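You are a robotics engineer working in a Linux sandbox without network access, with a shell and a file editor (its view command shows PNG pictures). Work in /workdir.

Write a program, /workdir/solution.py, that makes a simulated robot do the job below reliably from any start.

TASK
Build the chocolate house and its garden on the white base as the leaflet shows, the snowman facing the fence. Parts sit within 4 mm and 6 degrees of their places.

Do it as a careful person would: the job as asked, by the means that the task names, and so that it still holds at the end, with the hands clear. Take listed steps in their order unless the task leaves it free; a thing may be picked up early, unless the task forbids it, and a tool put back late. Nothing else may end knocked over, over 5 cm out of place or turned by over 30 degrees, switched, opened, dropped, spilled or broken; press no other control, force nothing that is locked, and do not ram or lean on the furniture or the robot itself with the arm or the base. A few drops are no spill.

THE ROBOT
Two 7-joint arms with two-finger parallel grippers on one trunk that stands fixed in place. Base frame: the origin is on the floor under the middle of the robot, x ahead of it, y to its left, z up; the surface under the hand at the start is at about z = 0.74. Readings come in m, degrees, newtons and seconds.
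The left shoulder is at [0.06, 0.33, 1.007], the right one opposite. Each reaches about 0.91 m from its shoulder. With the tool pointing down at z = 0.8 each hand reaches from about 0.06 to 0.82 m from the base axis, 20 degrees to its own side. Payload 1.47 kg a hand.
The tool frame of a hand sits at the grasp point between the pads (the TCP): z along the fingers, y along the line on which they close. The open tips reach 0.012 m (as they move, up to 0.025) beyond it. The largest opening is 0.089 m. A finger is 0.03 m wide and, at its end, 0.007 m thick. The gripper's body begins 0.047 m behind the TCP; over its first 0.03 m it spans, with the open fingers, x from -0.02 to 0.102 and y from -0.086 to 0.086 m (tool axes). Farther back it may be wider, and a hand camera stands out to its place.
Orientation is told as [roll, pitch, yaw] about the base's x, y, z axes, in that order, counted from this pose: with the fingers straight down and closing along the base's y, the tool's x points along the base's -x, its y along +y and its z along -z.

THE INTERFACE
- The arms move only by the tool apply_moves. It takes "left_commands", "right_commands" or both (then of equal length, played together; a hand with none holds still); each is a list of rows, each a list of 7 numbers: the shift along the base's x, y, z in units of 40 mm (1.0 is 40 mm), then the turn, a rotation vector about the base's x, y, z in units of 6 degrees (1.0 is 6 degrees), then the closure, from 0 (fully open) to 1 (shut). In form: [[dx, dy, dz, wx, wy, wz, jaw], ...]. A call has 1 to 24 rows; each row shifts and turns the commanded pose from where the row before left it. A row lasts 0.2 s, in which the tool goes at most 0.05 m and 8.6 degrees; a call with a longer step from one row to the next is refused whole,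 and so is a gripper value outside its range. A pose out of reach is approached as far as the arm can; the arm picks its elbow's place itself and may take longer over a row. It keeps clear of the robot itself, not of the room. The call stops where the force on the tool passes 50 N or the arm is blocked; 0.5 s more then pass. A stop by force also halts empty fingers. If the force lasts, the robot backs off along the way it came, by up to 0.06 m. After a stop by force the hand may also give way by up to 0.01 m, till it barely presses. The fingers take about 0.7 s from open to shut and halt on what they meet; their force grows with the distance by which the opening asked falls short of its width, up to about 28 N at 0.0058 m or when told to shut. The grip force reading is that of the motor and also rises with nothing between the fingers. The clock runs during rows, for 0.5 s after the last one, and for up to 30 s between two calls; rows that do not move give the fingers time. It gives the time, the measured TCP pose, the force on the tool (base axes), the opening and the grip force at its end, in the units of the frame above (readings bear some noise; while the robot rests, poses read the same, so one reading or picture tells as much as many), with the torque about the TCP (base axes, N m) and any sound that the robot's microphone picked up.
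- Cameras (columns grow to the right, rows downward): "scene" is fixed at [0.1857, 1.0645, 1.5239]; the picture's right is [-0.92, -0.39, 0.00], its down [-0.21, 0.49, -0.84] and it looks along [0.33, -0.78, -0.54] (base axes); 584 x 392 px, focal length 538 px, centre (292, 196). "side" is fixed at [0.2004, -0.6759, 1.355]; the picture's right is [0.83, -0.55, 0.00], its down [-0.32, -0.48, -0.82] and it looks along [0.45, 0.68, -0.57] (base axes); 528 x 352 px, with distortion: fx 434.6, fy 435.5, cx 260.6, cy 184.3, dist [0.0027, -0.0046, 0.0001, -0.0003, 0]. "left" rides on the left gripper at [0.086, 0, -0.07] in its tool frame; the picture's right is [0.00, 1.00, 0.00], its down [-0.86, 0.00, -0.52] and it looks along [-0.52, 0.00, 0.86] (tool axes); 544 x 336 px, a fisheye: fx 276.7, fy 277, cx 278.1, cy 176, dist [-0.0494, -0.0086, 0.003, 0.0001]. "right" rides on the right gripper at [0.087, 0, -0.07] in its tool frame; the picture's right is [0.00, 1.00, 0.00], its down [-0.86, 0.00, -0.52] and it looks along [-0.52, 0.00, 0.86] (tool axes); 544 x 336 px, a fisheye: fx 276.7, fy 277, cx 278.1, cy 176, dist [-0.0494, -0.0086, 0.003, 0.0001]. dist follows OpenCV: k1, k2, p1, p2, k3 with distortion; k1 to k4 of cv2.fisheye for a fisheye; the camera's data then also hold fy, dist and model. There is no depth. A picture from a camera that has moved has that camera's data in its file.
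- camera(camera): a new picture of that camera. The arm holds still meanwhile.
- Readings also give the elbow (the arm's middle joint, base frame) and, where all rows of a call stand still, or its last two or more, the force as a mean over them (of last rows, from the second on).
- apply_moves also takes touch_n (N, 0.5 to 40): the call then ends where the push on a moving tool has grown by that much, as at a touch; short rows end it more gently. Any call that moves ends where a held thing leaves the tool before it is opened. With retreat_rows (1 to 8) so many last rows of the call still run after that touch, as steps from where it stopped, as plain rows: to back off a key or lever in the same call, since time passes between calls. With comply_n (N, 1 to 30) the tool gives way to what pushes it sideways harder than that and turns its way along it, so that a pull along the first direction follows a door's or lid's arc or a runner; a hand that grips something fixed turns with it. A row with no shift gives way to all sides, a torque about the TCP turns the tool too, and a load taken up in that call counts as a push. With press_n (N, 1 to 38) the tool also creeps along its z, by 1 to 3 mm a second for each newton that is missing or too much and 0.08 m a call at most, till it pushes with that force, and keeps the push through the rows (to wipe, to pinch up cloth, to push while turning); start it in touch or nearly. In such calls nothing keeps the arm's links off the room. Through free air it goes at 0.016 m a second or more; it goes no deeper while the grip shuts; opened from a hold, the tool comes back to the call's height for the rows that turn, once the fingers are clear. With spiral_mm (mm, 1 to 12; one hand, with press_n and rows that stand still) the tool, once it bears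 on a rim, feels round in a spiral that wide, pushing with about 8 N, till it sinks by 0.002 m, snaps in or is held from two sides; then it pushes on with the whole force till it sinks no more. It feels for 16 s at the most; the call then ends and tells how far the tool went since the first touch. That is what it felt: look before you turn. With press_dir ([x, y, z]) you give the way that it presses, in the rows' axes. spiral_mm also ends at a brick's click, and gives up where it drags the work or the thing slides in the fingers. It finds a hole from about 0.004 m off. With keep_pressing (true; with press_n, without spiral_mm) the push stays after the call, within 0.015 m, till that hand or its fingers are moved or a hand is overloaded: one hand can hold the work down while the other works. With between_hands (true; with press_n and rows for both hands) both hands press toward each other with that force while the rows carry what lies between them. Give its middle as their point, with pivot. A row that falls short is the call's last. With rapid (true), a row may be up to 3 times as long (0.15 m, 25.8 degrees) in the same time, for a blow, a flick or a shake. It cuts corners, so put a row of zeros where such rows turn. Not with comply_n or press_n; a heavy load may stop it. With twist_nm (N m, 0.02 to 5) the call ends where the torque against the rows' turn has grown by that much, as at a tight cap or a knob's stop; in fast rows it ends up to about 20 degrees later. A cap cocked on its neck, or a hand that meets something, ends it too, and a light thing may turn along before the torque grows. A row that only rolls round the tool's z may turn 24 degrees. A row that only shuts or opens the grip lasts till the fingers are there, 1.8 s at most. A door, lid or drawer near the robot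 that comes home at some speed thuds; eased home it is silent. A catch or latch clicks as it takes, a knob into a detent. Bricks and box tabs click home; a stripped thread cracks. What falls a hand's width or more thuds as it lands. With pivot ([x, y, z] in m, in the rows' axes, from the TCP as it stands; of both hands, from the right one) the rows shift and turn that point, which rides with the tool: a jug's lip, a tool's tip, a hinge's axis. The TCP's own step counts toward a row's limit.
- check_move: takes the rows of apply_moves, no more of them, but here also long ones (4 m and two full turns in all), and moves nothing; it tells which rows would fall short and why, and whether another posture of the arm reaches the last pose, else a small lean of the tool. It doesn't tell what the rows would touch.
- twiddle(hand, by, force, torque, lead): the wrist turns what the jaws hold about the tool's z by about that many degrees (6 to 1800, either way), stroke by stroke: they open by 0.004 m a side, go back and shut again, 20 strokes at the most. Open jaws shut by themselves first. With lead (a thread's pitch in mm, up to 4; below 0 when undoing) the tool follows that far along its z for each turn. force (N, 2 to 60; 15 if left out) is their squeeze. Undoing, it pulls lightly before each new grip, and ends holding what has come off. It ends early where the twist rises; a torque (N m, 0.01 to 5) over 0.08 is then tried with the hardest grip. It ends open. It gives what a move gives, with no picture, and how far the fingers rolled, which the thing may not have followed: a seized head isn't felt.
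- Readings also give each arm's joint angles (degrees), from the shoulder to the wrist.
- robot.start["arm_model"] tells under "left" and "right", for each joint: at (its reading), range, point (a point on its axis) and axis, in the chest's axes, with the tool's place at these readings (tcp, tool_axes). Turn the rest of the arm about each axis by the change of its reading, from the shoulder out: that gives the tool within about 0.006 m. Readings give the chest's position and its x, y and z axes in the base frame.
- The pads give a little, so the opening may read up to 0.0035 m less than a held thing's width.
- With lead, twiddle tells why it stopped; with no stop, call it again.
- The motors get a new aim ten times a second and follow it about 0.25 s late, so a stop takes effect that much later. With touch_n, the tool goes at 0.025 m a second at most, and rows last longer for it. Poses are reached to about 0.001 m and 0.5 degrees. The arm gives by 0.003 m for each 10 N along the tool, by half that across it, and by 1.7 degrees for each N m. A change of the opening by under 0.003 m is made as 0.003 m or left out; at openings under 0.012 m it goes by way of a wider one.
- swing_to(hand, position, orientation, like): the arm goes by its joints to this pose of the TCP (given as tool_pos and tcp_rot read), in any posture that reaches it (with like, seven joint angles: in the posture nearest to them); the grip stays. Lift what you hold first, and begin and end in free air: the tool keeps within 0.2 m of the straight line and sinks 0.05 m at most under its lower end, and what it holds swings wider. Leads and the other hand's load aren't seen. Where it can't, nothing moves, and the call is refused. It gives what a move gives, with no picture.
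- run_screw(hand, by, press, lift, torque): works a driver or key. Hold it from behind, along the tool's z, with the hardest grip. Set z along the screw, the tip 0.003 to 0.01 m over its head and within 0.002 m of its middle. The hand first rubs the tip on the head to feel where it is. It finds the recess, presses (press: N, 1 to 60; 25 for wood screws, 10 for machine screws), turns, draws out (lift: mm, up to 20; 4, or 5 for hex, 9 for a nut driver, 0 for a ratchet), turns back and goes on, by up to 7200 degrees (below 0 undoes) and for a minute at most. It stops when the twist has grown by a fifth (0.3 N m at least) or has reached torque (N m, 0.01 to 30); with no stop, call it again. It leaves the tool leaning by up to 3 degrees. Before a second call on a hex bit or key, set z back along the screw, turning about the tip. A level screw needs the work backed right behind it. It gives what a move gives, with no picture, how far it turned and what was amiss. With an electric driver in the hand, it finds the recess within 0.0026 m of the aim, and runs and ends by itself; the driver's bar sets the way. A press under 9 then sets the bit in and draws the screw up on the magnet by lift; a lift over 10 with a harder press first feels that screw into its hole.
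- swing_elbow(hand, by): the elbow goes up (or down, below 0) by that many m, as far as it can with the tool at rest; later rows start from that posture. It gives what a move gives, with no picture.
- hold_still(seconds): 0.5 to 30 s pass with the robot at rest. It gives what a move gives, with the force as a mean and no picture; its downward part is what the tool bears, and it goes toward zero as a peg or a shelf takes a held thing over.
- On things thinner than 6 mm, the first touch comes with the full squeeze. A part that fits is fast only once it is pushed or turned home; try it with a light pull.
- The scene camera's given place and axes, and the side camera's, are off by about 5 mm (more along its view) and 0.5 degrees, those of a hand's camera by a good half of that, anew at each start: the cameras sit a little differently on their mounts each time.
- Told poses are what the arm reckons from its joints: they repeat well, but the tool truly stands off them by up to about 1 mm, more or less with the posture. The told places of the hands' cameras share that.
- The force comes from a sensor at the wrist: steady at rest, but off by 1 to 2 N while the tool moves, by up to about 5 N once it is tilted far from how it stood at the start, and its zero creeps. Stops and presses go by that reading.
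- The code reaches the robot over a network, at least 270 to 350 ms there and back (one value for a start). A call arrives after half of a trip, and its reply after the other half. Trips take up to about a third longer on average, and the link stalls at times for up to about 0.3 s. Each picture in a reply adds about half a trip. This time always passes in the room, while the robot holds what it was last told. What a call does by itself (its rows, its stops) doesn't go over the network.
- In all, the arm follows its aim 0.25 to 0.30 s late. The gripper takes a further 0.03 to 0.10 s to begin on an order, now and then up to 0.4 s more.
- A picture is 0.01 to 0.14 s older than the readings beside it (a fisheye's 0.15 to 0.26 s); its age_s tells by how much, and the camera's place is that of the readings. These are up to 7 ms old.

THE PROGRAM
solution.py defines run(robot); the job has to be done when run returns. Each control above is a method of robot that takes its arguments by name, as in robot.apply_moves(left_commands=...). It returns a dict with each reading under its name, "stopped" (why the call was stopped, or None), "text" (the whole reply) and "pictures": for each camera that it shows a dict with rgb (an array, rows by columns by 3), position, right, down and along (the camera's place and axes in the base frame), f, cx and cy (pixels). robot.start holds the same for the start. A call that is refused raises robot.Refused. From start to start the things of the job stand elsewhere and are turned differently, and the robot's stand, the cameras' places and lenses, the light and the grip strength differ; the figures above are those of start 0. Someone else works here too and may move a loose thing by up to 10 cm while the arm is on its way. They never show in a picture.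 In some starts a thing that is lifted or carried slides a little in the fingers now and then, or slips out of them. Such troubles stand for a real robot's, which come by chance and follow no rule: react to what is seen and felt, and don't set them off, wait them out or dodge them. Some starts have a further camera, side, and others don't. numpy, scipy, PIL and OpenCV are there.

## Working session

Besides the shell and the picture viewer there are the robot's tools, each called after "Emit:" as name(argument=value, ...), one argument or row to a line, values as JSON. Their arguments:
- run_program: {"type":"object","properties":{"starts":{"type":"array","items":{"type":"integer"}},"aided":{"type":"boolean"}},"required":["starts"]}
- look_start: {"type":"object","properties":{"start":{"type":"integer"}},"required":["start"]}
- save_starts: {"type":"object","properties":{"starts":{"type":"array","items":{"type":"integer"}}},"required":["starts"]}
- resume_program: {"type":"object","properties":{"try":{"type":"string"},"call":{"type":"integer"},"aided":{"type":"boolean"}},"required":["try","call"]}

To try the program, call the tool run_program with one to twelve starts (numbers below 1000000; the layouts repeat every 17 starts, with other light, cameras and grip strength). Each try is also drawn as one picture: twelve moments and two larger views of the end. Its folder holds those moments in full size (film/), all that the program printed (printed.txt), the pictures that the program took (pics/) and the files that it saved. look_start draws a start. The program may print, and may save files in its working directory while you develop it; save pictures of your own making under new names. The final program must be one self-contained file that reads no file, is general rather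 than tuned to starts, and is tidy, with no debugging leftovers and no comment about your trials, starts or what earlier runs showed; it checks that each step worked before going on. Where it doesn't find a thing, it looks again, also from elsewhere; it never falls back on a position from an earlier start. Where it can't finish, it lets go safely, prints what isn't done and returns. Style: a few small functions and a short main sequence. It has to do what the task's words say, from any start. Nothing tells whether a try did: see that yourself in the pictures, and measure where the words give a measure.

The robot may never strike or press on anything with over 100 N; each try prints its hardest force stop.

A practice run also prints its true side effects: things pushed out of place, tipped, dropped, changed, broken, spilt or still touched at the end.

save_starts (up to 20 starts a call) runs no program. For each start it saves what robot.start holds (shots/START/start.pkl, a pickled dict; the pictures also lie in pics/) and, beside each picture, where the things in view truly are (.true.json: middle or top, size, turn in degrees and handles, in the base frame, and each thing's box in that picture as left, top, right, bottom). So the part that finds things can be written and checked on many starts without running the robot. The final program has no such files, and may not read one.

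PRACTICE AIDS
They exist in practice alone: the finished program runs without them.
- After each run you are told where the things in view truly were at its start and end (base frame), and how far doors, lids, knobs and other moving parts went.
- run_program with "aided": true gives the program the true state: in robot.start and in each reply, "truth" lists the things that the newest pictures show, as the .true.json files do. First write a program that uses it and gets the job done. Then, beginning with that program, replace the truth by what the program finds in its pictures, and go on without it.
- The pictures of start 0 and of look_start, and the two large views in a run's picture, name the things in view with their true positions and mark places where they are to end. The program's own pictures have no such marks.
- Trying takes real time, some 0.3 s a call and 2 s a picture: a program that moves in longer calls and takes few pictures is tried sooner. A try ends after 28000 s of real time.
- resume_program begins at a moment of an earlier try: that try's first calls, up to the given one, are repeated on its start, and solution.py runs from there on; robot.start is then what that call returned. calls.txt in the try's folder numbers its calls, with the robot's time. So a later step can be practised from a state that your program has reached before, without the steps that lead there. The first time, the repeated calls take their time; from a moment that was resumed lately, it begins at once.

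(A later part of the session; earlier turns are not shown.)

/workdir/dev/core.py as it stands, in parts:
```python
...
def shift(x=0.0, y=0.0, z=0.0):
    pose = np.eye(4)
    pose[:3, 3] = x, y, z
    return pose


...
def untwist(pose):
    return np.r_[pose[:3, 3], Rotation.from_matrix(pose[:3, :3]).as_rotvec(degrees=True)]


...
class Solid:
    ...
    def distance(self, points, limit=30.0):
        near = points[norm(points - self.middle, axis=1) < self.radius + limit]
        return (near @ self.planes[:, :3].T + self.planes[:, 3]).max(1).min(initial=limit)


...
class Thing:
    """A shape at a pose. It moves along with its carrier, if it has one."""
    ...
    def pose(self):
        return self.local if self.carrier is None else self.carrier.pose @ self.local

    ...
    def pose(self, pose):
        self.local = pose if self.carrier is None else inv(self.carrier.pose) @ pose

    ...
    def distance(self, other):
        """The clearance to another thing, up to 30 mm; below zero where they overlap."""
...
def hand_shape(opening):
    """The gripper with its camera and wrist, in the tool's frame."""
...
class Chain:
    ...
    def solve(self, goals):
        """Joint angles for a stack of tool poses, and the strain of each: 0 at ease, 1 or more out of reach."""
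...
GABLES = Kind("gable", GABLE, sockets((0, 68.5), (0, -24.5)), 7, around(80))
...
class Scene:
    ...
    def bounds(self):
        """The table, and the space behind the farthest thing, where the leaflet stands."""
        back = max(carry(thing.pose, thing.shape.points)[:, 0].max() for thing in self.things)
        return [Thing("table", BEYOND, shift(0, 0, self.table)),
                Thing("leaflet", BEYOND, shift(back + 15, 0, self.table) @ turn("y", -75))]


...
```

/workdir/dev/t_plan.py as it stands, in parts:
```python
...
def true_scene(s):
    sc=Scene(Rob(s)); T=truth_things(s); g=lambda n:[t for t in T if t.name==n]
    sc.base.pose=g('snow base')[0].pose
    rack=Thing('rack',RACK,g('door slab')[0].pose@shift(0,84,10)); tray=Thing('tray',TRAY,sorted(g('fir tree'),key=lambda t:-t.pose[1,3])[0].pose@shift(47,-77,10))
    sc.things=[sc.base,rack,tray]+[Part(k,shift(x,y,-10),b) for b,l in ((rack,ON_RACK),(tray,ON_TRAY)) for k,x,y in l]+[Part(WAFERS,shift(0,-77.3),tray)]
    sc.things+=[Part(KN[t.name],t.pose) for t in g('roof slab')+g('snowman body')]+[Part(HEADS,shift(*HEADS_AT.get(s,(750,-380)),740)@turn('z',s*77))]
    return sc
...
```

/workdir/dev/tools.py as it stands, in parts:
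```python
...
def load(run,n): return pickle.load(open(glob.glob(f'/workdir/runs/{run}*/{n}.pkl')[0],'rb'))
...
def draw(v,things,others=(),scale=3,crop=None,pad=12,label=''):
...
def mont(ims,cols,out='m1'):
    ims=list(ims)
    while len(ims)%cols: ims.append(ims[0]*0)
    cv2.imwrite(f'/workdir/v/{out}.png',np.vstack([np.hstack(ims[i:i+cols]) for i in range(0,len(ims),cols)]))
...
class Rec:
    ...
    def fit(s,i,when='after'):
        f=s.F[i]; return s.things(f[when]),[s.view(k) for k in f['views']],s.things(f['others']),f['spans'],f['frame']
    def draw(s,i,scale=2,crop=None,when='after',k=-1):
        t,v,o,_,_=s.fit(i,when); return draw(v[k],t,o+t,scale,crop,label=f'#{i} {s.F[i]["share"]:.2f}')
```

Emit:
run_program(
  starts=[3,4,9],
  aided=true,
)

```text
start 3: the program ran to its end; ended at 225 s after 167 calls; force stops 0; side effects: none; picture: runs/014_start3/film.png
truly, at the start (base frame, m): snow base middle [0.443, 0.152, 0.748], turned -7.0 degrees; gable wall middle [0.753, 0.353, 0.796], turned -90.0 degrees; gable wall middle [0.711, 0.353, 0.796], turned -90.0 degrees; side wall middle [0.669, 0.353, 0.776], turned -90.0 degrees; side wall middle [0.627, 0.353, 0.776], turned -90.0 degrees; door slab middle [0.585, 0.354, 0.774], turned -90.0 degrees; fir tree middle [0.645, -0.114, 0.79], turned -107.0 degrees; fir tree middle [0.617, -0.203, 0.79], turned -107.0 degrees; fence panel middle [0.603, -0.1, 0.766], turned -107.0 degrees; fence panel middle [0.575, -0.19, 0.766], turned -107.0 degrees; roof slab middle [0.744, 0.041, 0.755], turned 178.0 degrees; candy stick middle [0.561, -0.061, 0.776], turned -107.0 degrees; roof slab middle [0.71, 0.197, 0.755], turned -167.0 degrees; candy stick middle [0.547,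 -0.105, 0.776], turned -107.0 degrees; wafer roll middle [0.483, -0.112, 0.762], turned -17.0 degrees; snowman body middle [0.492, -0.29, 0.759], turned -4.0 degrees
truly, at the end (base frame, m): snow base middle [0.443, 0.152, 0.748], turned -7.0 degrees; gable wall middle [0.753, 0.353, 0.796], turned -90.0 degrees; gable wall middle [0.711, 0.353, 0.796], turned -90.0 degrees; side wall middle [0.669, 0.353, 0.776], turned -90.0 degrees; side wall middle [0.627, 0.353, 0.776], turned -90.0 degrees; door slab middle [0.585, 0.354, 0.774], turned -90.0 degrees; fir tree middle [0.644, -0.113, 0.79], turned -107.0 degrees; fir tree middle [0.616, -0.203, 0.79], turned -107.0 degrees; fence panel middle [0.602, -0.1, 0.766], turned -107.0 degrees; fence panel middle [0.574, -0.19, 0.766], turned -107.0 degrees; roof slab middle [0.744, 0.041, 0.755], turned 178.0 degrees; candy stick middle [0.559, -0.061, 0.776], turned -107.0 degrees; roof slab middle [0.71, 0.197, 0.755], turned -167.0 degrees; candy stick middle [0.546, -0.105, 0.776], turned -107.0 degrees; wafer roll middle [0.483, -0.113, 0.762], turned -17.0 degrees; snowman body middle [0.492, -0.29, 0.759], turned -4.0 degrees

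calls 167 pics 8 sim 225 real 329

start 4: the program ran to its end; ended at 234 s after 167 calls; force stops 0; side effects: none; picture: runs/014_start4/film.png
truly, at the start (base frame, m): snow base middle [0.541, 0.009, 0.748], turned 154.0 degrees; gable wall middle [0.763, 0.268, 0.796], turned -83.0 degrees; gable wall middle [0.721, 0.263, 0.796], turned -83.0 degrees; side wall middle [0.68, 0.258, 0.776], turned -83.0 degrees; side wall middle [0.638, 0.253, 0.776], turned -83.0 degrees; door slab middle [0.596, 0.249, 0.774], turned -83.0 degrees; fir tree middle [0.615, -0.211, 0.79], turned -89.0 degrees; fir tree middle [0.616, -0.305, 0.79], turned -89.0 degrees; fence panel middle [0.571, -0.212, 0.766], turned -89.0 degrees; fence panel middle [0.572, -0.306, 0.766], turned -89.0 degrees; roof slab middle [0.767, -0.054, 0.755], turned -174.0 degrees; candy stick middle [0.519, -0.188, 0.776], turned -89.0 degrees; roof slab middle [0.759, 0.094, 0.755], turned -176.0 degrees; candy stick middle [0.519, -0.234, 0.776], turned -89.0 degrees; wafer roll middle [0.461, -0.261, 0.762], turned 1.0 degrees; snowman body middle [0.662, -0.442, 0.759], turned 44.0 degrees
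truly, at the end (base frame, m): snow base middle [0.541, 0.009, 0.748], turned 154.0 degrees; gable wall middle [0.763, 0.268, 0.796], turned -83.0 degrees; gable wall middle [0.721, 0.263, 0.796], turned -83.0 degrees; side wall middle [0.68, 0.258, 0.776], turned -83.0 degrees; side wall middle [0.638, 0.253, 0.776], turned -83.0 degrees; door slab middle [0.596, 0.249, 0.774], turned -83.0 degrees; fir tree middle [0.615, -0.211, 0.79], turned -89.0 degrees; fir tree middle [0.616, -0.305, 0.79], turned -89.0 degrees; fence panel middle [0.571, -0.212, 0.766], turned -89.0 degrees; fence panel middle [0.572, -0.306, 0.766], turned -89.0 degrees; roof slab middle [0.767, -0.054, 0.755], turned -174.0 degrees; candy stick middle [0.518, -0.188, 0.776], turned -89.0 degrees; roof slab middle [0.759, 0.094, 0.755], turned -176.0 degrees; candy stick middle [0.519, -0.234, 0.776], turned -89.0 degrees; wafer roll middle [0.461, -0.26, 0.762], turned 1.0 degrees; snowman body middle [0.662, -0.442, 0.759], turned 44.0 degrees

calls 167 pics 8 sim 234 real 351

start 9: the program ran to its end; ended at 230 s after 167 calls; force stops 0; side effects: none; picture: runs/014_start9/film.png
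truly, at the start (base frame, m): snow base middle [0.445, -0.016, 0.748], turned -161.0 degrees; gable wall middle [0.643, 0.276, 0.796], turned -88.0 degrees; gable wall middle [0.601, 0.275, 0.796], turned -88.0 degrees; side wall middle [0.559, 0.274, 0.776], turned -88.0 degrees; side wall middle [0.517, 0.272, 0.776], turned -88.0 degrees; door slab middle [0.475, 0.271, 0.774], turned -88.0 degrees; fir tree middle [0.649, -0.218, 0.79], turned -90.0 degrees; fir tree middle [0.649, -0.312, 0.79], turned -90.0 degrees; fence panel middle [0.605, -0.218, 0.766], turned -90.0 degrees; fence panel middle [0.605, -0.312, 0.766], turned -90.0 degrees; roof slab middle [0.683, -0.055, 0.755], turned -158.0 degrees; candy stick middle [0.553, -0.193, 0.776], turned -90.0 degrees; roof slab middle [0.694, 0.098, 0.755], turned 171.0 degrees; candy stick middle [0.553, -0.239, 0.776], turned -90.0 degrees; wafer roll middle [0.495, -0.265, 0.762], turned 0.0 degrees; snowman body middle [0.538, -0.439, 0.759], turned -147.0 degrees
truly, at the end (base frame, m): snow base middle [0.445, -0.016, 0.748], turned -161.0 degrees; gable wall middle [0.643, 0.276, 0.796], turned -88.0 degrees; gable wall middle [0.601, 0.275, 0.796], turned -88.0 degrees; side wall middle [0.559, 0.274, 0.776], turned -88.0 degrees; side wall middle [0.517, 0.272, 0.776], turned -88.0 degrees; door slab middle [0.475, 0.271, 0.774], turned -88.0 degrees; fir tree middle [0.65, -0.218, 0.79], turned -90.0 degrees; fir tree middle [0.65, -0.312, 0.79], turned -90.0 degrees; fence panel middle [0.606, -0.218, 0.766], turned -90.0 degrees; fence panel middle [0.606, -0.312, 0.766], turned -90.0 degrees; roof slab middle [0.683, -0.055, 0.755], turned -158.0 degrees; candy stick middle [0.554,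 -0.193, 0.776], turned -90.0 degrees; roof slab middle [0.694, 0.098, 0.755], turned 171.0 degrees; candy stick middle [0.554, -0.239, 0.776], turned -90.0 degrees; wafer roll middle [0.496, -0.265, 0.762], turned 0.0 degrees; snowman body middle [0.538, -0.439, 0.759], turned -147.0 degrees

calls 167 pics 8 sim 230 real 332
```

```bash
cd /workdir; for s in 3 4 9; do echo == $s; grep SEQ runs/014_start$s/log.txt | cut -d' ' -f3- | sed 's/ | / /g; s/@[0-9.]* h/ h/2g'; done
```

```text
== 3
26 10.5 from 25.6/0.1@0.0 grip 10.5/0.0@1.3 h 10.5/0.0 h 10.5/0.0 h 10.5/0.1@5.2 z 10.5/0.0@6.3 up 10.5/0.0@7.8 dn 10.5/0.0@9.3
26 10.5 from 25.6/0.1@0.0 grip 10.5/0.0@1.2 h 10.5/0.0 h 10.5/0.0 h 10.5/0.1@5.2 z 10.5/0.1@6.2 up 10.5/0.0@7.7 dn 10.5/0.1@9.2
20 10.5 from 19.5/0.1@0.0 grip 10.5/0.0@1.2 h 10.5/0.1 h 10.5/0.1 h 10.5/0.0@5.3 z 10.5/0.1@6.3 up 10.5/0.1@7.8 dn 10.5/0.1@9.3
16 10.5 from 15.5/0.0@0.0 grip 10.5/0.0@1.3 h 10.5/0.1 h 10.5/0.0 h 10.5/0.0@5.2 z 10.5/0.1@6.3 up 10.5/0.1@7.8 dn 10.5/0.1@9.2
14 10.5 from 13.7/0.0@0.0 grip 10.5/0.1@1.0 h 10.5/0.1 h 10.5/0.0 h 10.5/0.0@5.0 z 10.5/0.0@6.1 up 10.5/0.0@7.5 dn 10.5/0.1@9.0
26 12.2 from 25.6/0.1@0.0 grip 12.4/0.0@1.3 h 12.4/0.1 h 12.4/0.1 h 12.4/0.1@5.2 z 12.4/0.0@6.3 up 12.4/0.1@7.8 dn 12.4/0.0@9.2
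16 12.2 from 15.5/0.1@0.0 grip 12.4/0.1@1.6 h 12.4/0.0 h 12.4/0.0 h 12.4/0.1@5.6 z 12.4/0.0@6.7 up 12.4/0.1@8.1 dn 12.4/0.1@9.6
26 11.5 from 25.6/0.0@0.0 grip 11.5/0.1@1.6 h 11.5/0.0 h 11.5/0.1 h 11.5/0.0@5.6 z 11.5/0.1@6.7 up 11.5/0.1@8.2 dn 11.5/0.1@9.6
18 11.5 from 17.6/0.0@0.0 grip 11.5/0.1@1.3 h 11.5/0.0 h 11.5/0.1 h 11.5/0.2@5.2 z 11.5/0.0@6.3 up 11.5/0.0@7.7 dn 11.5/0.1@9.2
20 12.5 from 19.5/0.0@0.0 grip 12.8/0.4@1.2 h 12.8/0.1 h 12.8/0.2 h 12.8/0.2@5.2 z 12.8/0.1@6.3 up 12.4/0.0@7.7 [0.483, -0.112, 0.762] dn 12.8/0.3@9.7
20 12.05 from 19.5/0.0@0.0 grip 12.0/1.1@1.3 h 12.0/1.0 h 12.0/0.7 h 12.0/0.8@5.2 z 12.0/0.2@6.3 up 12.0/0.7@7.7 [0.483, -0.112, 0.768] dn 12.0/1.1@9.7
20 11.5 from 19.9/0.1@0.0 grip 11.5/1.3@1.3 h 11.5/1.9 h 11.5/1.6 h 11.5/1.7@5.2 z 11.5/1.5@6.3 up 11.5/1.1@7.8 [0.483, -0.112, 0.768] dn 11.5/1.3@9.8
20 11 from 19.5/0.0@0.0 grip 11.1/1.5@1.2 h 11.1/1.8 h 11.1/2.1 h 11.1/2.6@5.2 z 11.1/2.1@6.2 up 11.1/1.2@7.7 [0.482, -0.113, 0.768] dn 11.1/1.3@9.7
20 10.5 from 20.4/0.1@0.0 grip 11.1/2.6@1.4 h 11.1/2.4 h 11.1/2.1 h 11.1/2.0@5.4 z 11.1/2.1@6.5 up 11.1/1.9@7.9 [0.483, -0.113, 0.768] dn 11.1/1.9@9.9
16 10.5 from 16.0/0.0@0.0 grip 11.1/2.6@1.0 h 11.1/2.7 h 11.1/2.1 h 11.1/1.9@5.0 z 11.1/2.1@6.1 up 11.1/2.3@7.5 [0.483, -0.113, 0.768] dn 11.1/2.0@9.5
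26 10.5 from 26.0/0.0@0.0 grip 11.1/2.0@1.3 h 11.1/2.3 h 11.1/2.3 h 11.1/2.4@5.2 z 11.1/2.3@6.3 up 11.1/2.3@7.8 [0.483, -0.113, 0.768] dn 11.1/2.6@9.8
20 12.05 from 19.9/0.1@0.0 grip 12.4/0.3@1.3 h 12.4/0.5 h 12.4/0.3 h 12.4/0.7@5.3 z 12.4/1.0@6.4 up 12.4/0.2@7.8 [0.482, -0.113, 0.767] dn 12.4/0.3@9.8
== 4
26 10.5 from 25.6/0.1@0.0 grip 10.8/0.0@1.4 h 10.8/0.0 h 10.8/0.1 h 10.8/0.0@5.5 z 10.8/0.1@6.7 up 10.8/0.1@8.2 dn 10.8/0.0@9.7
26 10.5 from 25.6/0.0@0.0 grip 10.8/0.3@1.3 h 10.8/0.1 h 10.8/0.1 h 10.8/0.1@5.5 z 10.8/0.0@6.6 up 10.8/0.0@8.2 dn 10.8/0.1@9.7
20 10.5 from 19.6/0.0@0.0 grip 10.8/0.1@1.3 h 10.8/0.0 h 10.8/0.1 h 10.8/0.0@5.4 z 10.8/0.0@6.5 up 10.8/0.0@8.0 dn 10.8/0.0@9.7
16 10.5 from 15.6/0.1@0.0 grip 10.8/0.0@1.3 h 10.8/0.1 h 10.8/0.1 h 10.8/0.0@5.4 z 10.8/0.2@6.5 up 10.8/0.0@8.0 dn 10.8/0.0@9.6
14 10.5 from 13.7/0.2@0.0 grip 10.8/0.0@1.7 h 10.8/0.0 h 10.8/0.1 h 10.8/0.0@5.9 z 10.8/0.1@7.0 up 10.8/0.0@8.5 dn 10.8/0.1@10.0
26 12.2 from 25.6/0.1@0.0 grip 11.6/0.1@1.4 h 11.6/0.1 h 11.6/0.1 h 11.6/0.1@5.5 z 11.6/0.1@6.7 up 11.6/0.0@8.2 dn 11.6/0.0@9.7
16 12.2 from 15.6/0.0@0.0 grip 11.6/0.1@1.7 h 11.6/0.1 h 11.6/0.1 h 11.6/0.1@5.7 z 11.6/0.1@6.9 up 11.6/0.0@8.4 dn 11.6/0.1@10.0
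26 11.5 from 25.6/0.0@0.0 grip 11.6/0.2@1.4 h 11.6/0.0 h 11.6/0.1 h 11.6/0.1@5.5 z 11.6/0.2@6.6 up 11.6/0.1@8.1 dn 11.6/0.0@9.6
18 11.5 from 17.5/0.1@0.0 grip 11.6/0.0@1.3 h 11.6/0.0 h 11.6/0.1 h 11.6/0.1@5.5 z 11.6/0.0@6.6 up 11.6/0.0@8.1 dn 11.6/0.1@9.6
20 12.5 from 19.6/0.1@0.0 grip 12.7/0.1@1.3 h 12.7/0.2 h 12.7/0.0 h 12.7/0.5@5.5 z 12.7/0.1@6.6 up 12.7/0.1@8.1 [0.462, -0.261, 0.762] dn 12.7/0.1@10.2
20 12.05 from 19.6/0.1@0.0 grip 12.0/1.5@1.4 h 12.0/0.4 h 12.0/0.4 h 12.0/0.7@5.5 z 12.0/0.3@6.6 up 12.0/0.7@8.2 [0.461, -0.261, 0.768] dn 12.0/0.1@10.3
20 11.5 from 20.0/0.0@0.0 grip 12.3/1.0@1.3 h 12.3/0.8 h 12.3/0.7 h 12.0/0.2@5.5 z 12.3/0.6@6.6 up 12.0/0.3@8.1 [0.461, -0.261, 0.768] dn 12.0/0.3@10.3
20 11 from 20.0/0.1@0.0 grip 11.6/0.7@1.3 h 11.6/0.8 h 11.6/1.5 h 11.6/1.7@5.5 z 11.6/1.4@6.6 up 11.6/1.5@8.3 [0.461, -0.261, 0.768] dn 11.6/1.3@10.3
20 10.5 from 19.6/0.1@0.0 grip 11.2/1.7@1.3 h 11.2/1.5 h 11.2/1.7 h 11.2/1.5@5.5 z 11.2/2.2@6.6 up 11.2/1.5@8.1 [0.461, -0.261, 0.768] dn 11.2/1.9@10.3
16 10.5 from 16.0/0.0@0.0 grip 11.2/2.0@1.3 h 11.2/1.9 h 11.2/2.5 h 11.2/2.5@5.5 z 11.2/2.1@6.6 up 11.2/1.6@8.1 [0.461, -0.26, 0.768] dn 11.2/2.0@10.2
26 10.5 from 26.0/0.0@0.0 grip 11.2/2.0@1.3 h 11.2/2.2 h 11.2/2.5 h 11.2/2.5@5.4 z 11.2/2.2@6.5 up 11.2/2.0@8.0 [0.461, -0.26, 0.768] dn 11.2/3.2@10.1
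20 12.05 from 20.0/0.0@0.0 grip 12.0/0.6@1.4 h 12.0/0.1 h 12.3/1.2 h 12.0/0.4@5.5 z 12.0/0.8@6.6 up 12.0/0.7@8.1 [0.461, -0.26, 0.768] dn 12.0/0.3@10.4
== 9
26 10.5 from 25.6/0.0@0.0 grip 10.8/0.0@1.3 h 10.8/0.1 h 10.8/0.1 h 10.8/0.1@5.3 z 10.8/0.0@6.4 up 10.8/0.0@7.9 dn 10.8/0.0@9.4
26 10.5 from 25.6/0.1@0.0 grip 10.8/0.1@1.2 h 10.8/0.0 h 10.8/0.1 h 10.8/0.1@5.3 z 10.8/0.2@6.5 up 10.8/0.0@8.0 dn 10.8/0.0@9.5
20 10.5 from 19.6/0.0@0.0 grip 10.8/0.1@1.3 h 10.8/0.2 h 10.8/0.0 h 10.8/0.1@5.3 z 10.8/0.0@6.4 up 10.8/0.1@8.0 dn 10.8/0.1@9.5
16 10.5 from 15.6/0.0@0.0 grip 10.8/0.1@1.4 h 10.8/0.0 h 10.8/0.3 h 10.8/0.0@5.3 z 10.8/0.1@6.4 up 10.8/0.0@8.0 dn 10.8/0.1@9.5
14 10.5 from 13.6/0.0@0.0 grip 10.8/0.1@1.0 h 10.8/0.2 h 10.8/0.0 h 10.8/0.1@5.1 z 10.8/0.1@6.2 up 10.8/0.0@7.7 dn 10.8/0.0@9.2
26 12.2 from 25.6/0.0@0.0 grip 11.6/0.1@1.7 h 11.6/0.0 h 11.6/0.1 h 11.6/0.1@5.7 z 11.6/0.0@6.8 up 11.6/0.1@8.3 dn 11.6/0.1@9.8
16 12.2 from 15.6/0.1@0.0 grip 11.6/0.0@1.7 h 11.6/0.0 h 11.6/0.0 h 11.6/0.0@5.7 z 11.6/0.0@6.8 up 11.6/0.1@8.3 dn 11.6/0.0@9.7
26 11.5 from 25.6/0.1@0.0 grip 11.6/0.1@1.4 h 11.6/0.0 h 11.6/0.0 h 11.6/0.0@5.5 z 11.6/0.1@6.7 up 11.6/0.1@8.2 dn 11.6/0.0@9.7
18 11.5 from 17.6/0.2@0.0 grip 11.6/0.1@1.3 h 11.6/0.0 h 11.6/0.1 h 11.6/0.0@5.4 z 11.6/0.2@6.6 up 11.6/0.0@8.1 dn 11.6/0.1@9.6
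20 12.5 from 19.6/0.0@0.0 grip 12.8/0.2@1.3 h 12.8/0.6 h 12.8/0.5 h 12.8/0.1@5.4 z 12.8/0.4@6.5 up 12.8/0.1@8.0 [0.495, -0.265, 0.762] dn 12.8/0.0@10.1
20 12.05 from 20.0/0.0@0.0 grip 12.0/0.9@1.4 h 12.0/0.1 h 12.0/0.3 h 12.4/0.6@5.4 z 12.0/0.4@6.6 up 12.4/0.4@8.0 [0.496, -0.265, 0.769] dn 12.4/0.8@10.2
20 11.5 from 20.0/0.1@0.0 grip 12.0/1.1@1.4 h 12.0/0.7 h 12.0/0.3 h 12.0/1.2@5.6 z 12.0/0.9@6.7 up 12.0/0.9@8.2 [0.495, -0.265, 0.769] dn 12.0/1.2@10.2
20 11 from 19.6/0.0@0.0 grip 11.6/1.5@1.4 h 11.6/1.3 h 11.6/1.5 h 11.6/1.0@5.4 z 11.6/0.9@6.5 up 11.6/1.3@8.1 [0.495, -0.265, 0.769] dn 11.6/1.1@10.2
20 10.5 from 20.4/0.0@0.0 grip 11.2/2.2@1.3 h 11.2/1.6 h 11.2/1.7 h 11.2/1.7@5.3 z 11.2/1.9@6.4 up 11.2/2.4@8.0 [0.495, -0.265, 0.768] dn 11.2/2.1@10.0
16 10.5 from 16.4/0.2@0.0 grip 11.2/2.5@1.4 h 11.2/1.8 h 11.2/1.9 h 11.2/2.0@5.4 z 11.2/2.1@6.5 up 11.2/2.0@8.0 [0.496, -0.265, 0.768] dn 11.2/2.4@10.0
26 10.5 from 26.0/0.1@0.0 grip 11.2/2.3@1.3 h 11.2/1.8 h 11.2/2.3 h 11.2/2.0@5.3 z 11.2/1.8@6.4 up 11.2/1.7@7.9 [0.496, -0.265, 0.769] dn 11.2/1.5@10.0
20 12.05 from 20.0/0.0@0.0 grip 12.4/0.6@1.3 h 12.4/0.7 h 12.4/0.2 h 12.4/0.1@5.3 z 12.4/0.1@6.5 up 12.4/1.1@8.0 [0.496, -0.265, 0.769] dn 12.4/1.3@10.0
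```

```bash
cd /workdir/dev; python3 - <<'E'
from tools import *
for s in (0,4,13,1,9):
    R=Rec(f'013_start{s}'+('' if s!=1 else '/..'*0)) if s!=1 else None
    if s==1:
        R=Rec.__new__(Rec); d=pickle.load(open('/workdir/runs/013_start1/rec.pkl','rb')); R.V,R.F=d['views'],d['fits']
    last=None;out=[]
    for i,v in enumerate(R.V):
        t=[t for t in v['truth'] or [] if t['name']=='snow base']
        if t:
            k=(tuple(t[0]['centre']),t[0]['yaw'],t[0]['tilt'],tuple(t[0]['size']))
            if k!=last: out.append('%d@%d %s %s %s'%(i,v['t'],[int(1000*x) for x in k[0]],k[1],k[2])); last=k
    print(s,' | '.join(out))
E
grep -v "fit#" ../runs/013_start0/log.txt | awk '$1>780 && $1<1300' | grep "down\|spiral \|move \|heard" | cut -c1-110
```

```text
0 0@0 [586, 114, 748] -95.0 0 | 101@820 [586, 114, 747] -95.0 0 | 104@850 [586, 114, 746] -95.0 0 | 108@906 [586, 114, 747] -95.0 0 | 115@959 [586, 114, 746] -95.0 0 | 159@1366 [587, 115, 746] -96.0 0
4 0@0 [541, 9, 748] 154.0 0 | 93@749 [541, 9, 746] 154.0 0 | 166@1402 [540, 10, 746] 153.0 0
13 0@0 [592, 94, 748] -90.0 0 | 40@344 [591, 96, 748] -88.0 0 | 41@370 [593, 96, 748] -88.0 0 | 42@397 [595, 96, 748] -87.0 0 | 113@945 [595, 96, 747] -87.0 0
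1 0@0 [431, 86, 748] -7.0 0 | 92@707 [431, 86, 747] -7.0 1 | 93@710 [431, 86, 748] -7.0 0 | 94@716 [430, 86, 748] -7.0 0 | 97@728 [431, 86, 747] -7.0 0 | 104@812 [430, 86, 747] -7.0 0 | 111@863 [431, 86, 747] -7.0 0 | 150@1166 [431, 87, 747] -7.0 0
9 0@0 [445, -16, 748] -161.0 0 | 94@742 [445, -16, 747] -162.0 1 | 95@748 [445, -16, 748] -162.0 0 | 163@1306 [443, -16, 748] -161.0 0
783 move tree left cost 2.54 [  4.     0.    72.97 176.07   0.   -37.42] True
812 down [ 0.43 -1.54 19.24 -0.1  -0.18 -0.1 ] [-0.4  0.3  2.4]
819 down [-0.37 -2.27 18.74 -0.12  0.16  0.22] [-1.7  0.1  4. ]
831 down [ 0.23 -3.32 12.33 -0.37  0.33 -0.32] [-1.6  0.   4. ]
849 spiral [ 3.42 -5.94 12.13 -0.28  0.32  0.24] [-2.3  0.8  8.9]
858 down [ 0.06 -1.16 14.64 -0.32 -0.08  0.06] [-0.7  0.1  2.5]
875 spiral [ 2.51 -3.79 14.44 -0.42 -0.07 -0.9 ] [-1.7  1.8  8.5]
884 down [-0.44  1.23 14.86  0.07 -0.17 -0.03] [-0.3  0.2  2.6]
902 spiral [ 1.64 -1.94 14.27 -0.11 -0.07 -0.95] [-1.5  1.8  8.4]
928 move tree right cost 0.34 [  2.04   0.    73.61 179.01   0.   -18.82] True
958 down [-0.72  2.11 20.86  0.39  0.27  0.19] [0.3 0.  1.3]
970 down [-3.57  3.61 15.51  0.42  0.58 -0.09] [-0.8 -0.8  3.3]
979 down [-0.49  1.02 15.78  0.4   0.52 -0.08] [0.5 0.3 0.9]
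997 spiral [ 2.81  3.22 15.49  0.6   0.71 -0.72] [1.1 1.4 6.3]
1009 down [-1.53  0.2  15.86  0.09  0.27  0.3 ] [-0.2 -0.4  1.9]
1026 spiral [-0.25  3.44 15.59  0.38  0.88  0.73] [0.4 2.3 6.8]
1038 down [-0.28  1.44 15.71  0.38 -0.03 -0.02] [-0.6  0.   2.8]
1055 spiral [ 2.37  4.28 15.53  1.06  0.27  0.33] [1.3 1.3 5.6]
1088 move snowman's body right cost 0.81 [  3.43   0.    39.15 179.01   0.   -18.82] True
1118 down [-0.71 -0.18  6.83  0.22  0.23 -0.  ] [0.8 0.  0.4]
1125 down [-0.27  0.29  6.54 -0.04 -0.04 -0.02] [0.1 0.1 0.1]
1132 down [-0.2   0.42  6.06  0.15 -0.06 -0.29] [-0.3  0.1  0.2]
1139 down [-0.68  0.25  6.58  0.1   0.01 -0.06] [0.1 0.  0.1]
1146 down [-0.62  0.65  6.54  0.   -0.08 -0.01] [-0.2  0.1  0.5]
1214 move snowman's head right cost 0.10 [  0.     0.    56.58 178.46 -23.49  -0.  ] True
1245 down [-0.3   0.28 14.54 -0.05  0.03  0.33] [ 0.3 -0.2  0.4]
1251 down [-0.15 -0.11 14.3  -0.02  0.05 -0.16] [ 0.7 -0.2  1. ]
1257 down [ 0.05  0.63 13.92 -0.03  0.01 -0.15] [ 0.2 -0.2  0.9]
1263 down [-0.65  0.96 13.78 -0.01  0.   -0.16] [0.3 0.  0.5]
1268 down [-0.07 -0.3  14.13 -0.02  0.    0.34] [ 0.3 -0.1  0.6]
1299 move candy stick right cost 0.32 [  2.07   0.    61.74 179.01   0.   -18.82] True
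```

```bash
cd /workdir; awk '$1>425 && $1<562' runs/013_start3/log.txt | grep -v truth-held | cut -c1-130 | tail -42; echo; awk '$1>955 && $1<1117' runs/013_start4/log.txt | grep "fit#" | cut -c1-130 | head -30
```

```text
428    fit#155 pads 1 v [55] share 0.37 [-0.    0.06 -0.    0.02 -0.   -0.01]
435    fit#156 pads 1 v [56] share 0.58 [ 0.    0.29 -0.   -0.02 -0.   -0.  ]
435    fit#157 base 1 v [56] share 0.95 [0.18 0.21 0.   0.   0.   0.03]
435    fit#158 base 1 v [56] share 0.95 [ 0.    0.04 -0.08  0.    0.    0.  ]
442    fit#159 pads 1 v [57] share 0.51 [-0.    0.07 -0.    0.01  0.   -0.01]
442    fit#160 base 1 v [57] share 0.99 [-0.16 -0.04  0.    0.    0.    0.06]
442    fit#161 base 1 v [57] share 0.99 [ 0.01 -0.25  0.35  0.    0.   -0.02]
442 aim [-0.35  0.24 13.71  0.02  0.4  -0.39]
448 down [ 0.06 -0.32 -0.54 -0.18 -0.29  0.39] [-1.   0.4 -0.1]
452    fit#162 door 1 v [58] share 0.94 [ 0.21 -0.91  0.    0.    0.    0.06]
461    fit#163 roof 1 v [59] share 1.00 [-1.8   0.39  0.    0.    0.   -0.35]
461    fit#164 roof 1 v [59] share 1.00 [-0.29 -0.15 -0.85  0.    0.   -0.  ]
470    fit#165 roof 1 v [60] share 0.00 [0. 0. 0. 0. 0. 0.]
470    fit#166 roof 1 v [60] share 0.00 [0. 0. 0. 0. 0. 0.]
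479    fit#167 roof 1 v [61] share 1.00 [-0.   -0.56  0.    0.    0.    0.21]
479    fit#168 roof 1 v [61] share 1.00 [-0. -0. -0.  0.  0.  0.]
488    fit#169 roof 1 v [62] share 0.00 [ 0.  0.  0.  0.  0. -0.]
488    fit#170 roof 1 v [62] share 0.00 [ 0.  0.  0.  0.  0. -0.]
497    fit#171 roof 1 v [63] share 1.00 [-0.    0.23  0.    0.    0.    0.13]
497    fit#172 roof 1 v [63] share 1.00 [-0.  0.  0.  0.  0.  0.]
506    fit#173 roof 1 v [64] share 0.00 [-0.  0.  0.  0.  0. -0.]
506    fit#174 roof 1 v [64] share 0.00 [-0.  0.  0.  0.  0. -0.]
515    fit#175 roof 1 v [65] share 1.00 [ 0.   -0.05  0.    0.    0.   -0.06]
515    fit#176 roof 1 v [65] share 1.00 [ 0. -0. -0.  0.  0. -0.]
524    fit#177 roof 1 v [66] share 0.00 [-0.  0.  0.  0.  0.  0.]
524    fit#178 roof 1 v [66] share 0.00 [-0.  0.  0.  0.  0.  0.]
533    fit#179 roof 1 v [67] share 1.00 [ 0.   -0.16  0.    0.    0.   -0.07]
533    fit#180 roof 1 v [67] share 1.00 [ 0.  0.  0.  0.  0. -0.]
542    fit#181 roof 1 v [68] share 0.00 [ 0.  0.  0.  0.  0. -0.]
542    fit#182 roof 1 v [68] share 0.00 [ 0.  0.  0.  0.  0. -0.]
551    fit#183 roof 1 v [69] share 1.00 [-0.    0.    0.    0.    0.   -0.13]
551    fit#184 roof 1 v [69] share 1.00 [-0.  0.  0.  0.  0. -0.]
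560    fit#185 roof 1 v [70] share 0.00 [ 0.  0.  0.  0.  0. -0.]
560    fit#186 roof 1 v [70] share 0.00 [ 0.  0.  0.  0.  0. -0.]
560 TROUBLE the roof can't be made out

961    fit#306 snowman's head 1 v [117] share 0.26 [-8.13 -5.29  0.    0.    0.   -0.  ]
961    fit#307 snowman's head 1 v [117] share 0.26 [ 0.03 -0.09 -0.01  0.    0.   -0.  ]
977    fit#308 snowman's head 1 v [118, 119, 120] share 0.00 [0. 0. 0. 0. 0. 0.]
977    fit#309 snowman's head 1 v [120, 118, 119] share 0.45 [ -2.27 -10.19   0.     0.     0.     0.  ]
977    fit#310 snowman's head 1 v [118, 120, 119] share 0.29 [-4.09  4.68  0.    0.    0.    0.  ]
977    fit#311 snowman's head 1 v [119, 120, 118] share 0.54 [-5.16  2.32  0.    0.    0.    0.  ]
977    fit#312 snowman's head 1 v [119, 120, 118] share 0.39 [ 9.29 12.16  0.    0.    0.    0.  ]
977    fit#313 snowman's head 1 v [118, 119, 120] share 0.00 [0. 0. 0. 0. 0. 0.]
990    fit#314 snowman's head 1 v [121] share 0.59 [-1.4   3.02  0.    0.    0.    0.  ]
990    fit#315 snowman's head 1 v [121] share 0.59 [ 0.12 -0.02 -0.04  0.    0.    0.  ]
1003    fit#316 snowman's head 1 v [122] share 0.53 [ 1.29 -2.66  0.    0.    0.    0.  ]
1003    fit#317 snowman's head 1 v [122] share 0.47 [-0.02  0.   -0.04  0.    0.    0.  ]
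1016    fit#318 snowman's head 1 v [123] share 0.50 [2.76 4.93 0.   0.   0.   0.  ]
1016    fit#319 snowman's head 1 v [123] share 0.61 [ 0.03 -0.06 -0.06  0.    0.    0.  ]
1028    fit#320 snowman's head 1 v [124] share 0.51 [ 0.03 -1.2   0.    0.    0.    0.  ]
1028    fit#321 snowman's head 1 v [124] share 0.51 [ 0.    0.01 -0.05  0.    0.    0.  ]
1028    fit#322 snowman's head 1 v [123, 124] share 0.47 [ 0.03 -0.02  0.    0.    0.    0.  ]
1028    fit#323 snowman's head 1 v [123, 124] share 0.48 [ 0.01 -0.05 -0.    0.    0.    0.  ]
1042    fit#324 snowman's head 1 v [125] share 0.53 [ 2.91 -0.71  0.    0.    0.    0.  ]
1042    fit#325 snowman's head 1 v [125] share 0.50 [-0.08  0.02 -0.06  0.    0.    0.  ]
1055    fit#326 snowman's head 1 v [126] share 0.29 [ 2.04 -1.55  0.    0.    0.   -0.  ]
1055    fit#327 snowman's head 1 v [126] share 0.37 [-0.77 -0.04  0.4   0.    0.   -0.  ]
1071    fit#328 snowman's head 1 v [127] share 0.55 [ 7.97  8.29  0.    0.    0.   -0.  ]
1071    fit#329 snowman's head 1 v [127] share 0.55 [-0.03  0.01  0.03  0.    0.   -0.  ]
1086    fit#330 snowman's head 1 v [128] share 0.34 [-1.26  4.9   0.    0.    0.   -0.  ]
1086    fit#331 snowman's head 1 v [128] share 0.39 [-0.31  0.42  0.16  0.    0.   -0.  ]
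1099    fit#332 snowman's head 1 v [129] share 0.41 [-0.59 -3.95  0.    0.    0.   -0.  ]
1099    fit#333 snowman's head 1 v [129] share 0.49 [-0.24  0.22  0.01  0.    0.   -0.  ]
1116    fit#334 snowman's head 1 v [130, 131, 132] share 0.00 [0. 0. 0. 0. 0. 0.]
1116    fit#335 snowman's head 1 v [130, 132, 131] share 0.40 [-5.89  1.13  0.    0.    0.    0.  ]
```

```bash
cd /workdir/dev; python3 - <<'E'
from tools import *
R=Rec('013_start3'); Q=Rec('013_start4'); Z=Rec('013_start0'); 
n=len(Z.F)
k=[i for i,f in enumerate(Z.F) if f['after'][0][0]=='base' and f['share']<.5]; print(k)
ims=[R.draw(163,1),R.draw(165,1),Q.draw(306,1,when='before'),Q.draw(314,1),Z.draw(k[0],1),Z.draw(k[-1],1)]
mont([cv2.resize(i,None,fx=1.4,fy=1.4,interpolation=cv2.INTER_CUBIC) for i in ims],2)
print([ (t.name,untwist(t.pose).round()) for t in Q.fit(306,'before')[0]])
E
```

```text
[1, 2, 3, 4, 5, 6, 7, 490, 491]
[("snowman's head", array([691., 248., 737.,   0.,   0., 151.]))]
```

View /workdir/v/m1.png

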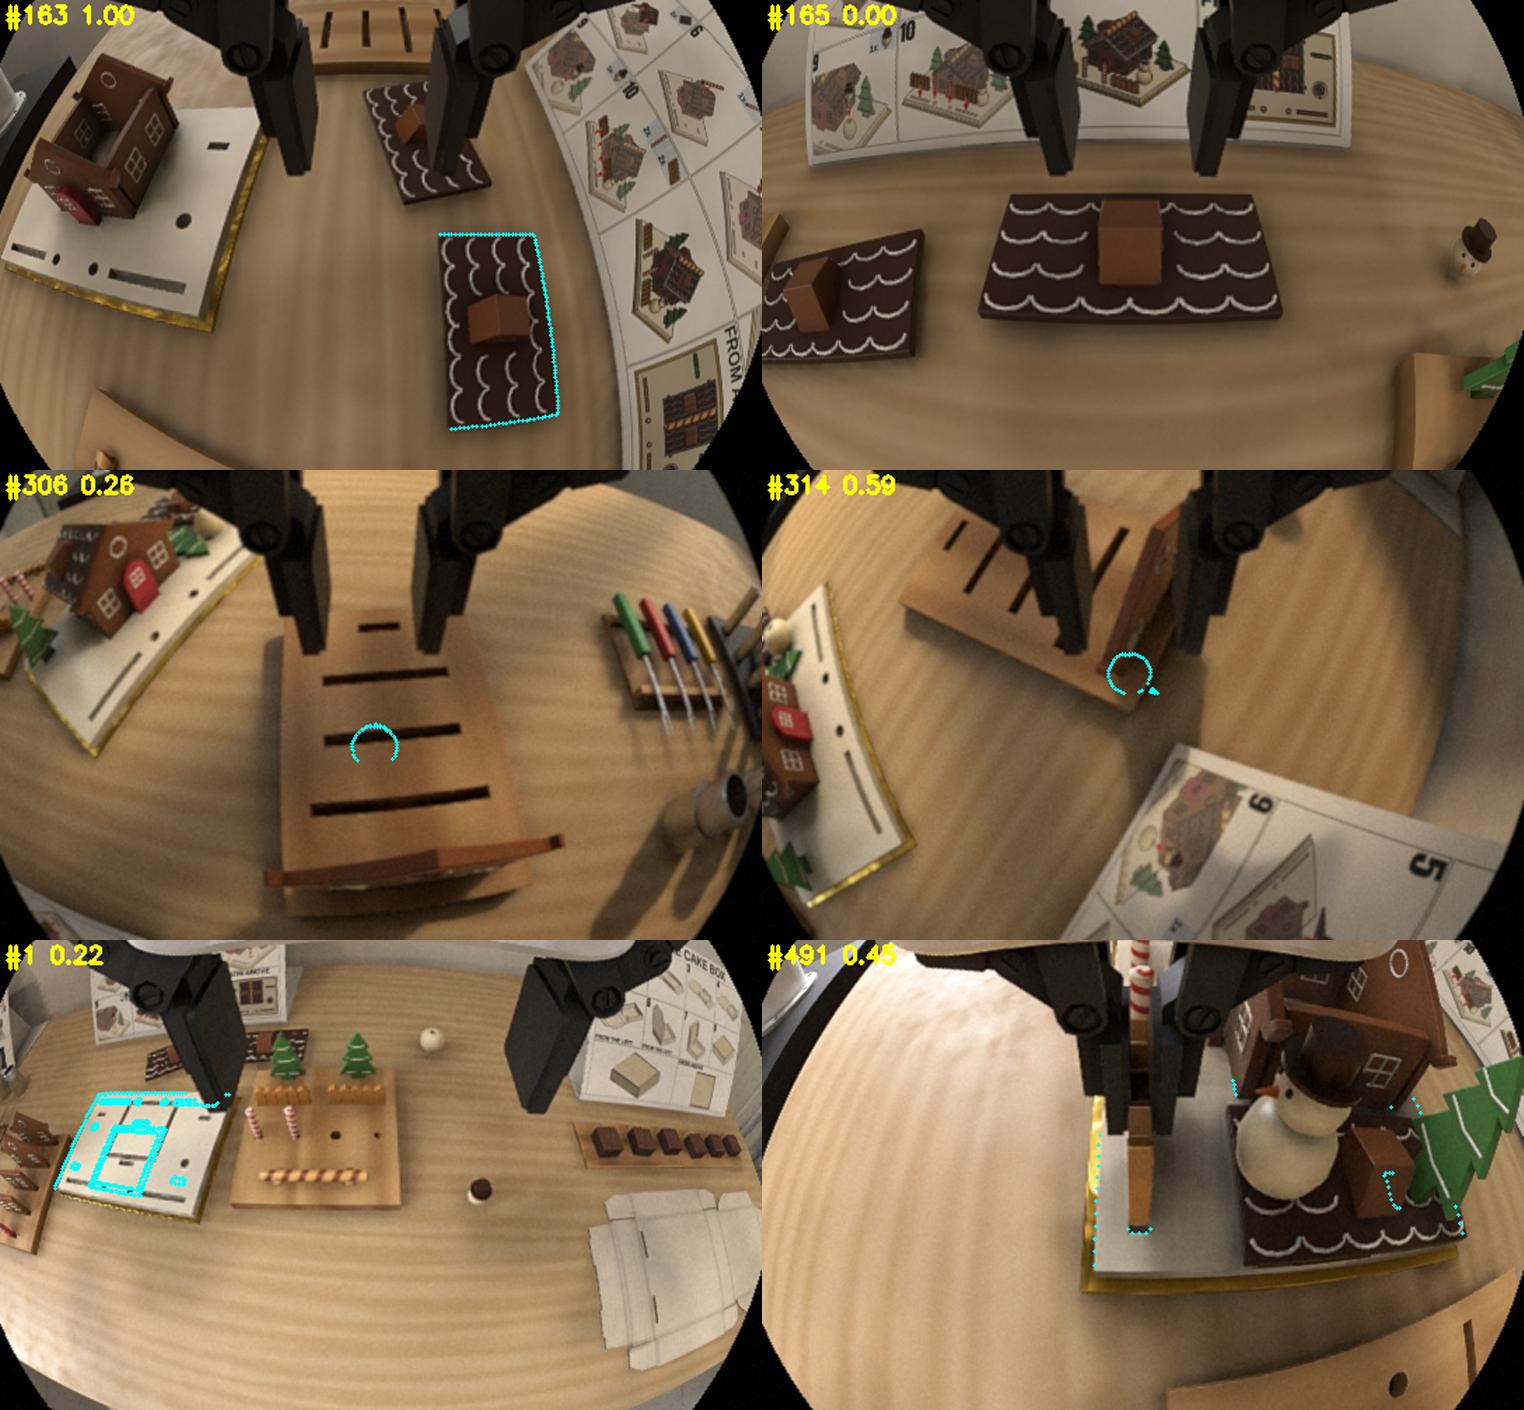

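```bash
cd /workdir/dev; cat > v2.py <<'E'
from t_plan import *
from tools import *
sc=true_scene(4)
part=max([t for t in sc.things if getattr(t,'kind',0) is GABLES],key=lambda t:t.pose[0,3])
sc.things=[t for t in sc.things if getattr(t,'kind',0) is not GABLES or t is part]
arm=sc.arms[0]; print(untwist(sc.bounds()[1].pose))
for g in GABLES.grasps:
    for sp in GABLES.turns:
        tool=part.pose@sp@g
        st=arm.chain.solve([tool,shift(0,0,100)@tool])[1]
        print(untwist(tool)[:3].round(),tool[:3,2],tool[:3,0],st,[ (t.name,round(min(Thing('h',hand_shape(21),shift(0,0,r)@tool).distance(t) for r in (0,35,70)),1)) for t in sc.bounds()[1:]])
for s in (0,1,3,4,9,13):
    d=pickle.load(open(f'/workdir/runs/013_start{s}/rec.pkl','rb')); first={}; out=[]
    for v in d['views']:
        for t in v['truth'] or []:
            if t['name'] in('roof slab','snowman body') and abs(t['centre'][2]-.757)<.004:
                k=(t['name'][:4],*np.round(np.array(t['centre'][:2])*200).astype(int)*5)
                if k not in first: first[k]=1; out.append('%s %d,%d@%d'%(*k,v['t']))
    print(s,out)
E
python3 v2.py; grep found ../runs/013_start*/log.txt | sed 's/array//g; s/  */ /g' | cut -c1-330
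```

```text
[822.19   0.   740.     0.   -75.     0.  ]
[763. 269. 836.] [-0. -0. -1.] [ 0.12 -0.99  0.  ] [0.82 2.23] [('leaflet', np.float64(30.0))]
[763. 269. 836.] [ 0.  0. -1.] [-0.12  0.99  0.  ] [0.82 2.15] [('leaflet', np.float64(30.0))]
[763. 267. 836.] [-0.03  0.21 -0.98] [ 0.12 -0.97 -0.21] [ 0.99 12.85] [('leaflet', np.float64(28.0))]
[762. 272. 836.] [ 0.03 -0.21 -0.98] [-0.12  0.97 -0.21] [0.7  0.93] [('leaflet', np.float64(30.0))]
[762. 272. 836.] [ 0.03 -0.21 -0.98] [ 0.12 -0.97  0.21] [0.7  0.93] [('leaflet', np.float64(30.0))]
[763. 267. 836.] [-0.03  0.21 -0.98] [-0.12  0.97  0.21] [ 0.98 12.72] [('leaflet', np.float64(28.0))]
[763. 266. 835.] [-0.05  0.4  -0.91] [ 0.11 -0.91 -0.41] [ 8.86 96.84] [('leaflet', np.float64(25.4))]
[762. 273. 835.] [ 0.05 -0.4  -0.91] [-0.11  0.91 -0.41] [0.63 0.83] [('leaflet', np.float64(30.0))]
[762. 273. 835.] [ 0.05 -0.4  -0.91] [ 0.11 -0.91  0.41] [0.63 0.83] [('leaflet', np.float64(30.0))]
[763. 266. 835.] [-0.05  0.4  -0.91] [-0.11  0.91  0.41] [ 8.74 96.11] [('leaflet', np.float64(25.4))]
0 ['roof 765,-50@0', 'roof 765,105@0', 'snow 760,-300@0', 'roof 770,-50@592', 'roof 380,-60@622']
1 ['roof 715,-10@0', 'roof 655,135@0', 'snow 400,-115@0', 'snow 400,-110@930']
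3 ['roof 745,40@0', 'roof 710,195@0', 'snow 490,-290@0']
4 ['roof 765,-55@0', 'roof 760,95@0', 'snow 660,-440@0', 'roof 770,-55@432', 'roof 340,180@461']
9 ['roof 685,-55@0', 'roof 695,100@0', 'snow 540,-440@0']
13 ['roof 770,15@0', 'roof 765,270@0', 'snow 430,0@0']
../runs/013_start0/log.txt:120 found ('base', ([587., 114., 755., -95.])) ('rack', ([504., 345., 755., -91.])) ('tray', ([ 612., -147., 755., -89.])) ('roof', ([ 764., 106., 739., -161.])) ('roof', ([ 764., 106., 739., -162.])) ("snowman's body", ([ 760., -299., 739., 0.])) ("snowman's head", ([ 512., -330., 739., -8.]))
../runs/013_start1/log.txt:120 found ('base', ([430., 86., 755., -7.])) ('rack', ([ 556., 348., 755., -117.])) ('tray', ([ 567., -201., 755., -91.])) ('roof', ([655., 136., 739., 165.])) ('roof', ([655., 135., 739., 165.])) ("snowman's body", ([ 402., -113., 739., 0.])) ("snowman's head", ([795., -2., 739., 89.]))
../runs/013_start13/log.txt:124 found ('base', ([593., 93., 756., -91.])) ('rack', ([550., 339., 756., -79.])) ('tray', ([ 630., -178., 756., -89.])) ('roof', ([ 768., 10., 740., -174.])) ('roof', ([766., 271., 740., 169.])) ("snowman's body", ([431., -2., 740., 0.])) ("snowman's head", ([261., 359., 740., 176.]))
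../runs/013_start3/log.txt:180 found ('base', ([444., 151., 757., -7.])) ('rack', ([669., 353., 757., -90.])) ('tray', ([ 558., -136., 757., -107.])) ('roof', ([742., 40., 741., 178.])) ('roof', ([741., 40., 741., 178.])) ("snowman's body", ([ 492., -290., 741., 0.])) ("snowman's head", ([ 399., 67., 741., -144.]))
../runs/013_start4/log.txt:126 found ('base', ([540., 10., 753., 155.])) ('rack', ([680., 259., 753., -84.])) ('tray', ([ 542., -259., 753., -88.])) ('roof', ([ 767., -50., 737., -174.])) ('roof', ([ 763., 96., 737., -176.])) ("snowman's body", ([ 663., -438., 737., 0.])) ("snowman's head", ([691., 248., 737., 151.]))
../runs/013_start9/log.txt:120 found ('base', ([ 445., -15., 758., -162.])) ('rack', ([558., 273., 758., -88.])) ('tray', ([ 572., -265., 758., -90.])) ('roof', ([ 683., -54., 742., -159.])) ('roof', ([ 683., -54., 742., -159.])) ("snowman's body", ([ 538., -440., 742., 0.])) ("snowman's head", ([ 784., -255., 742., 57.]))
```

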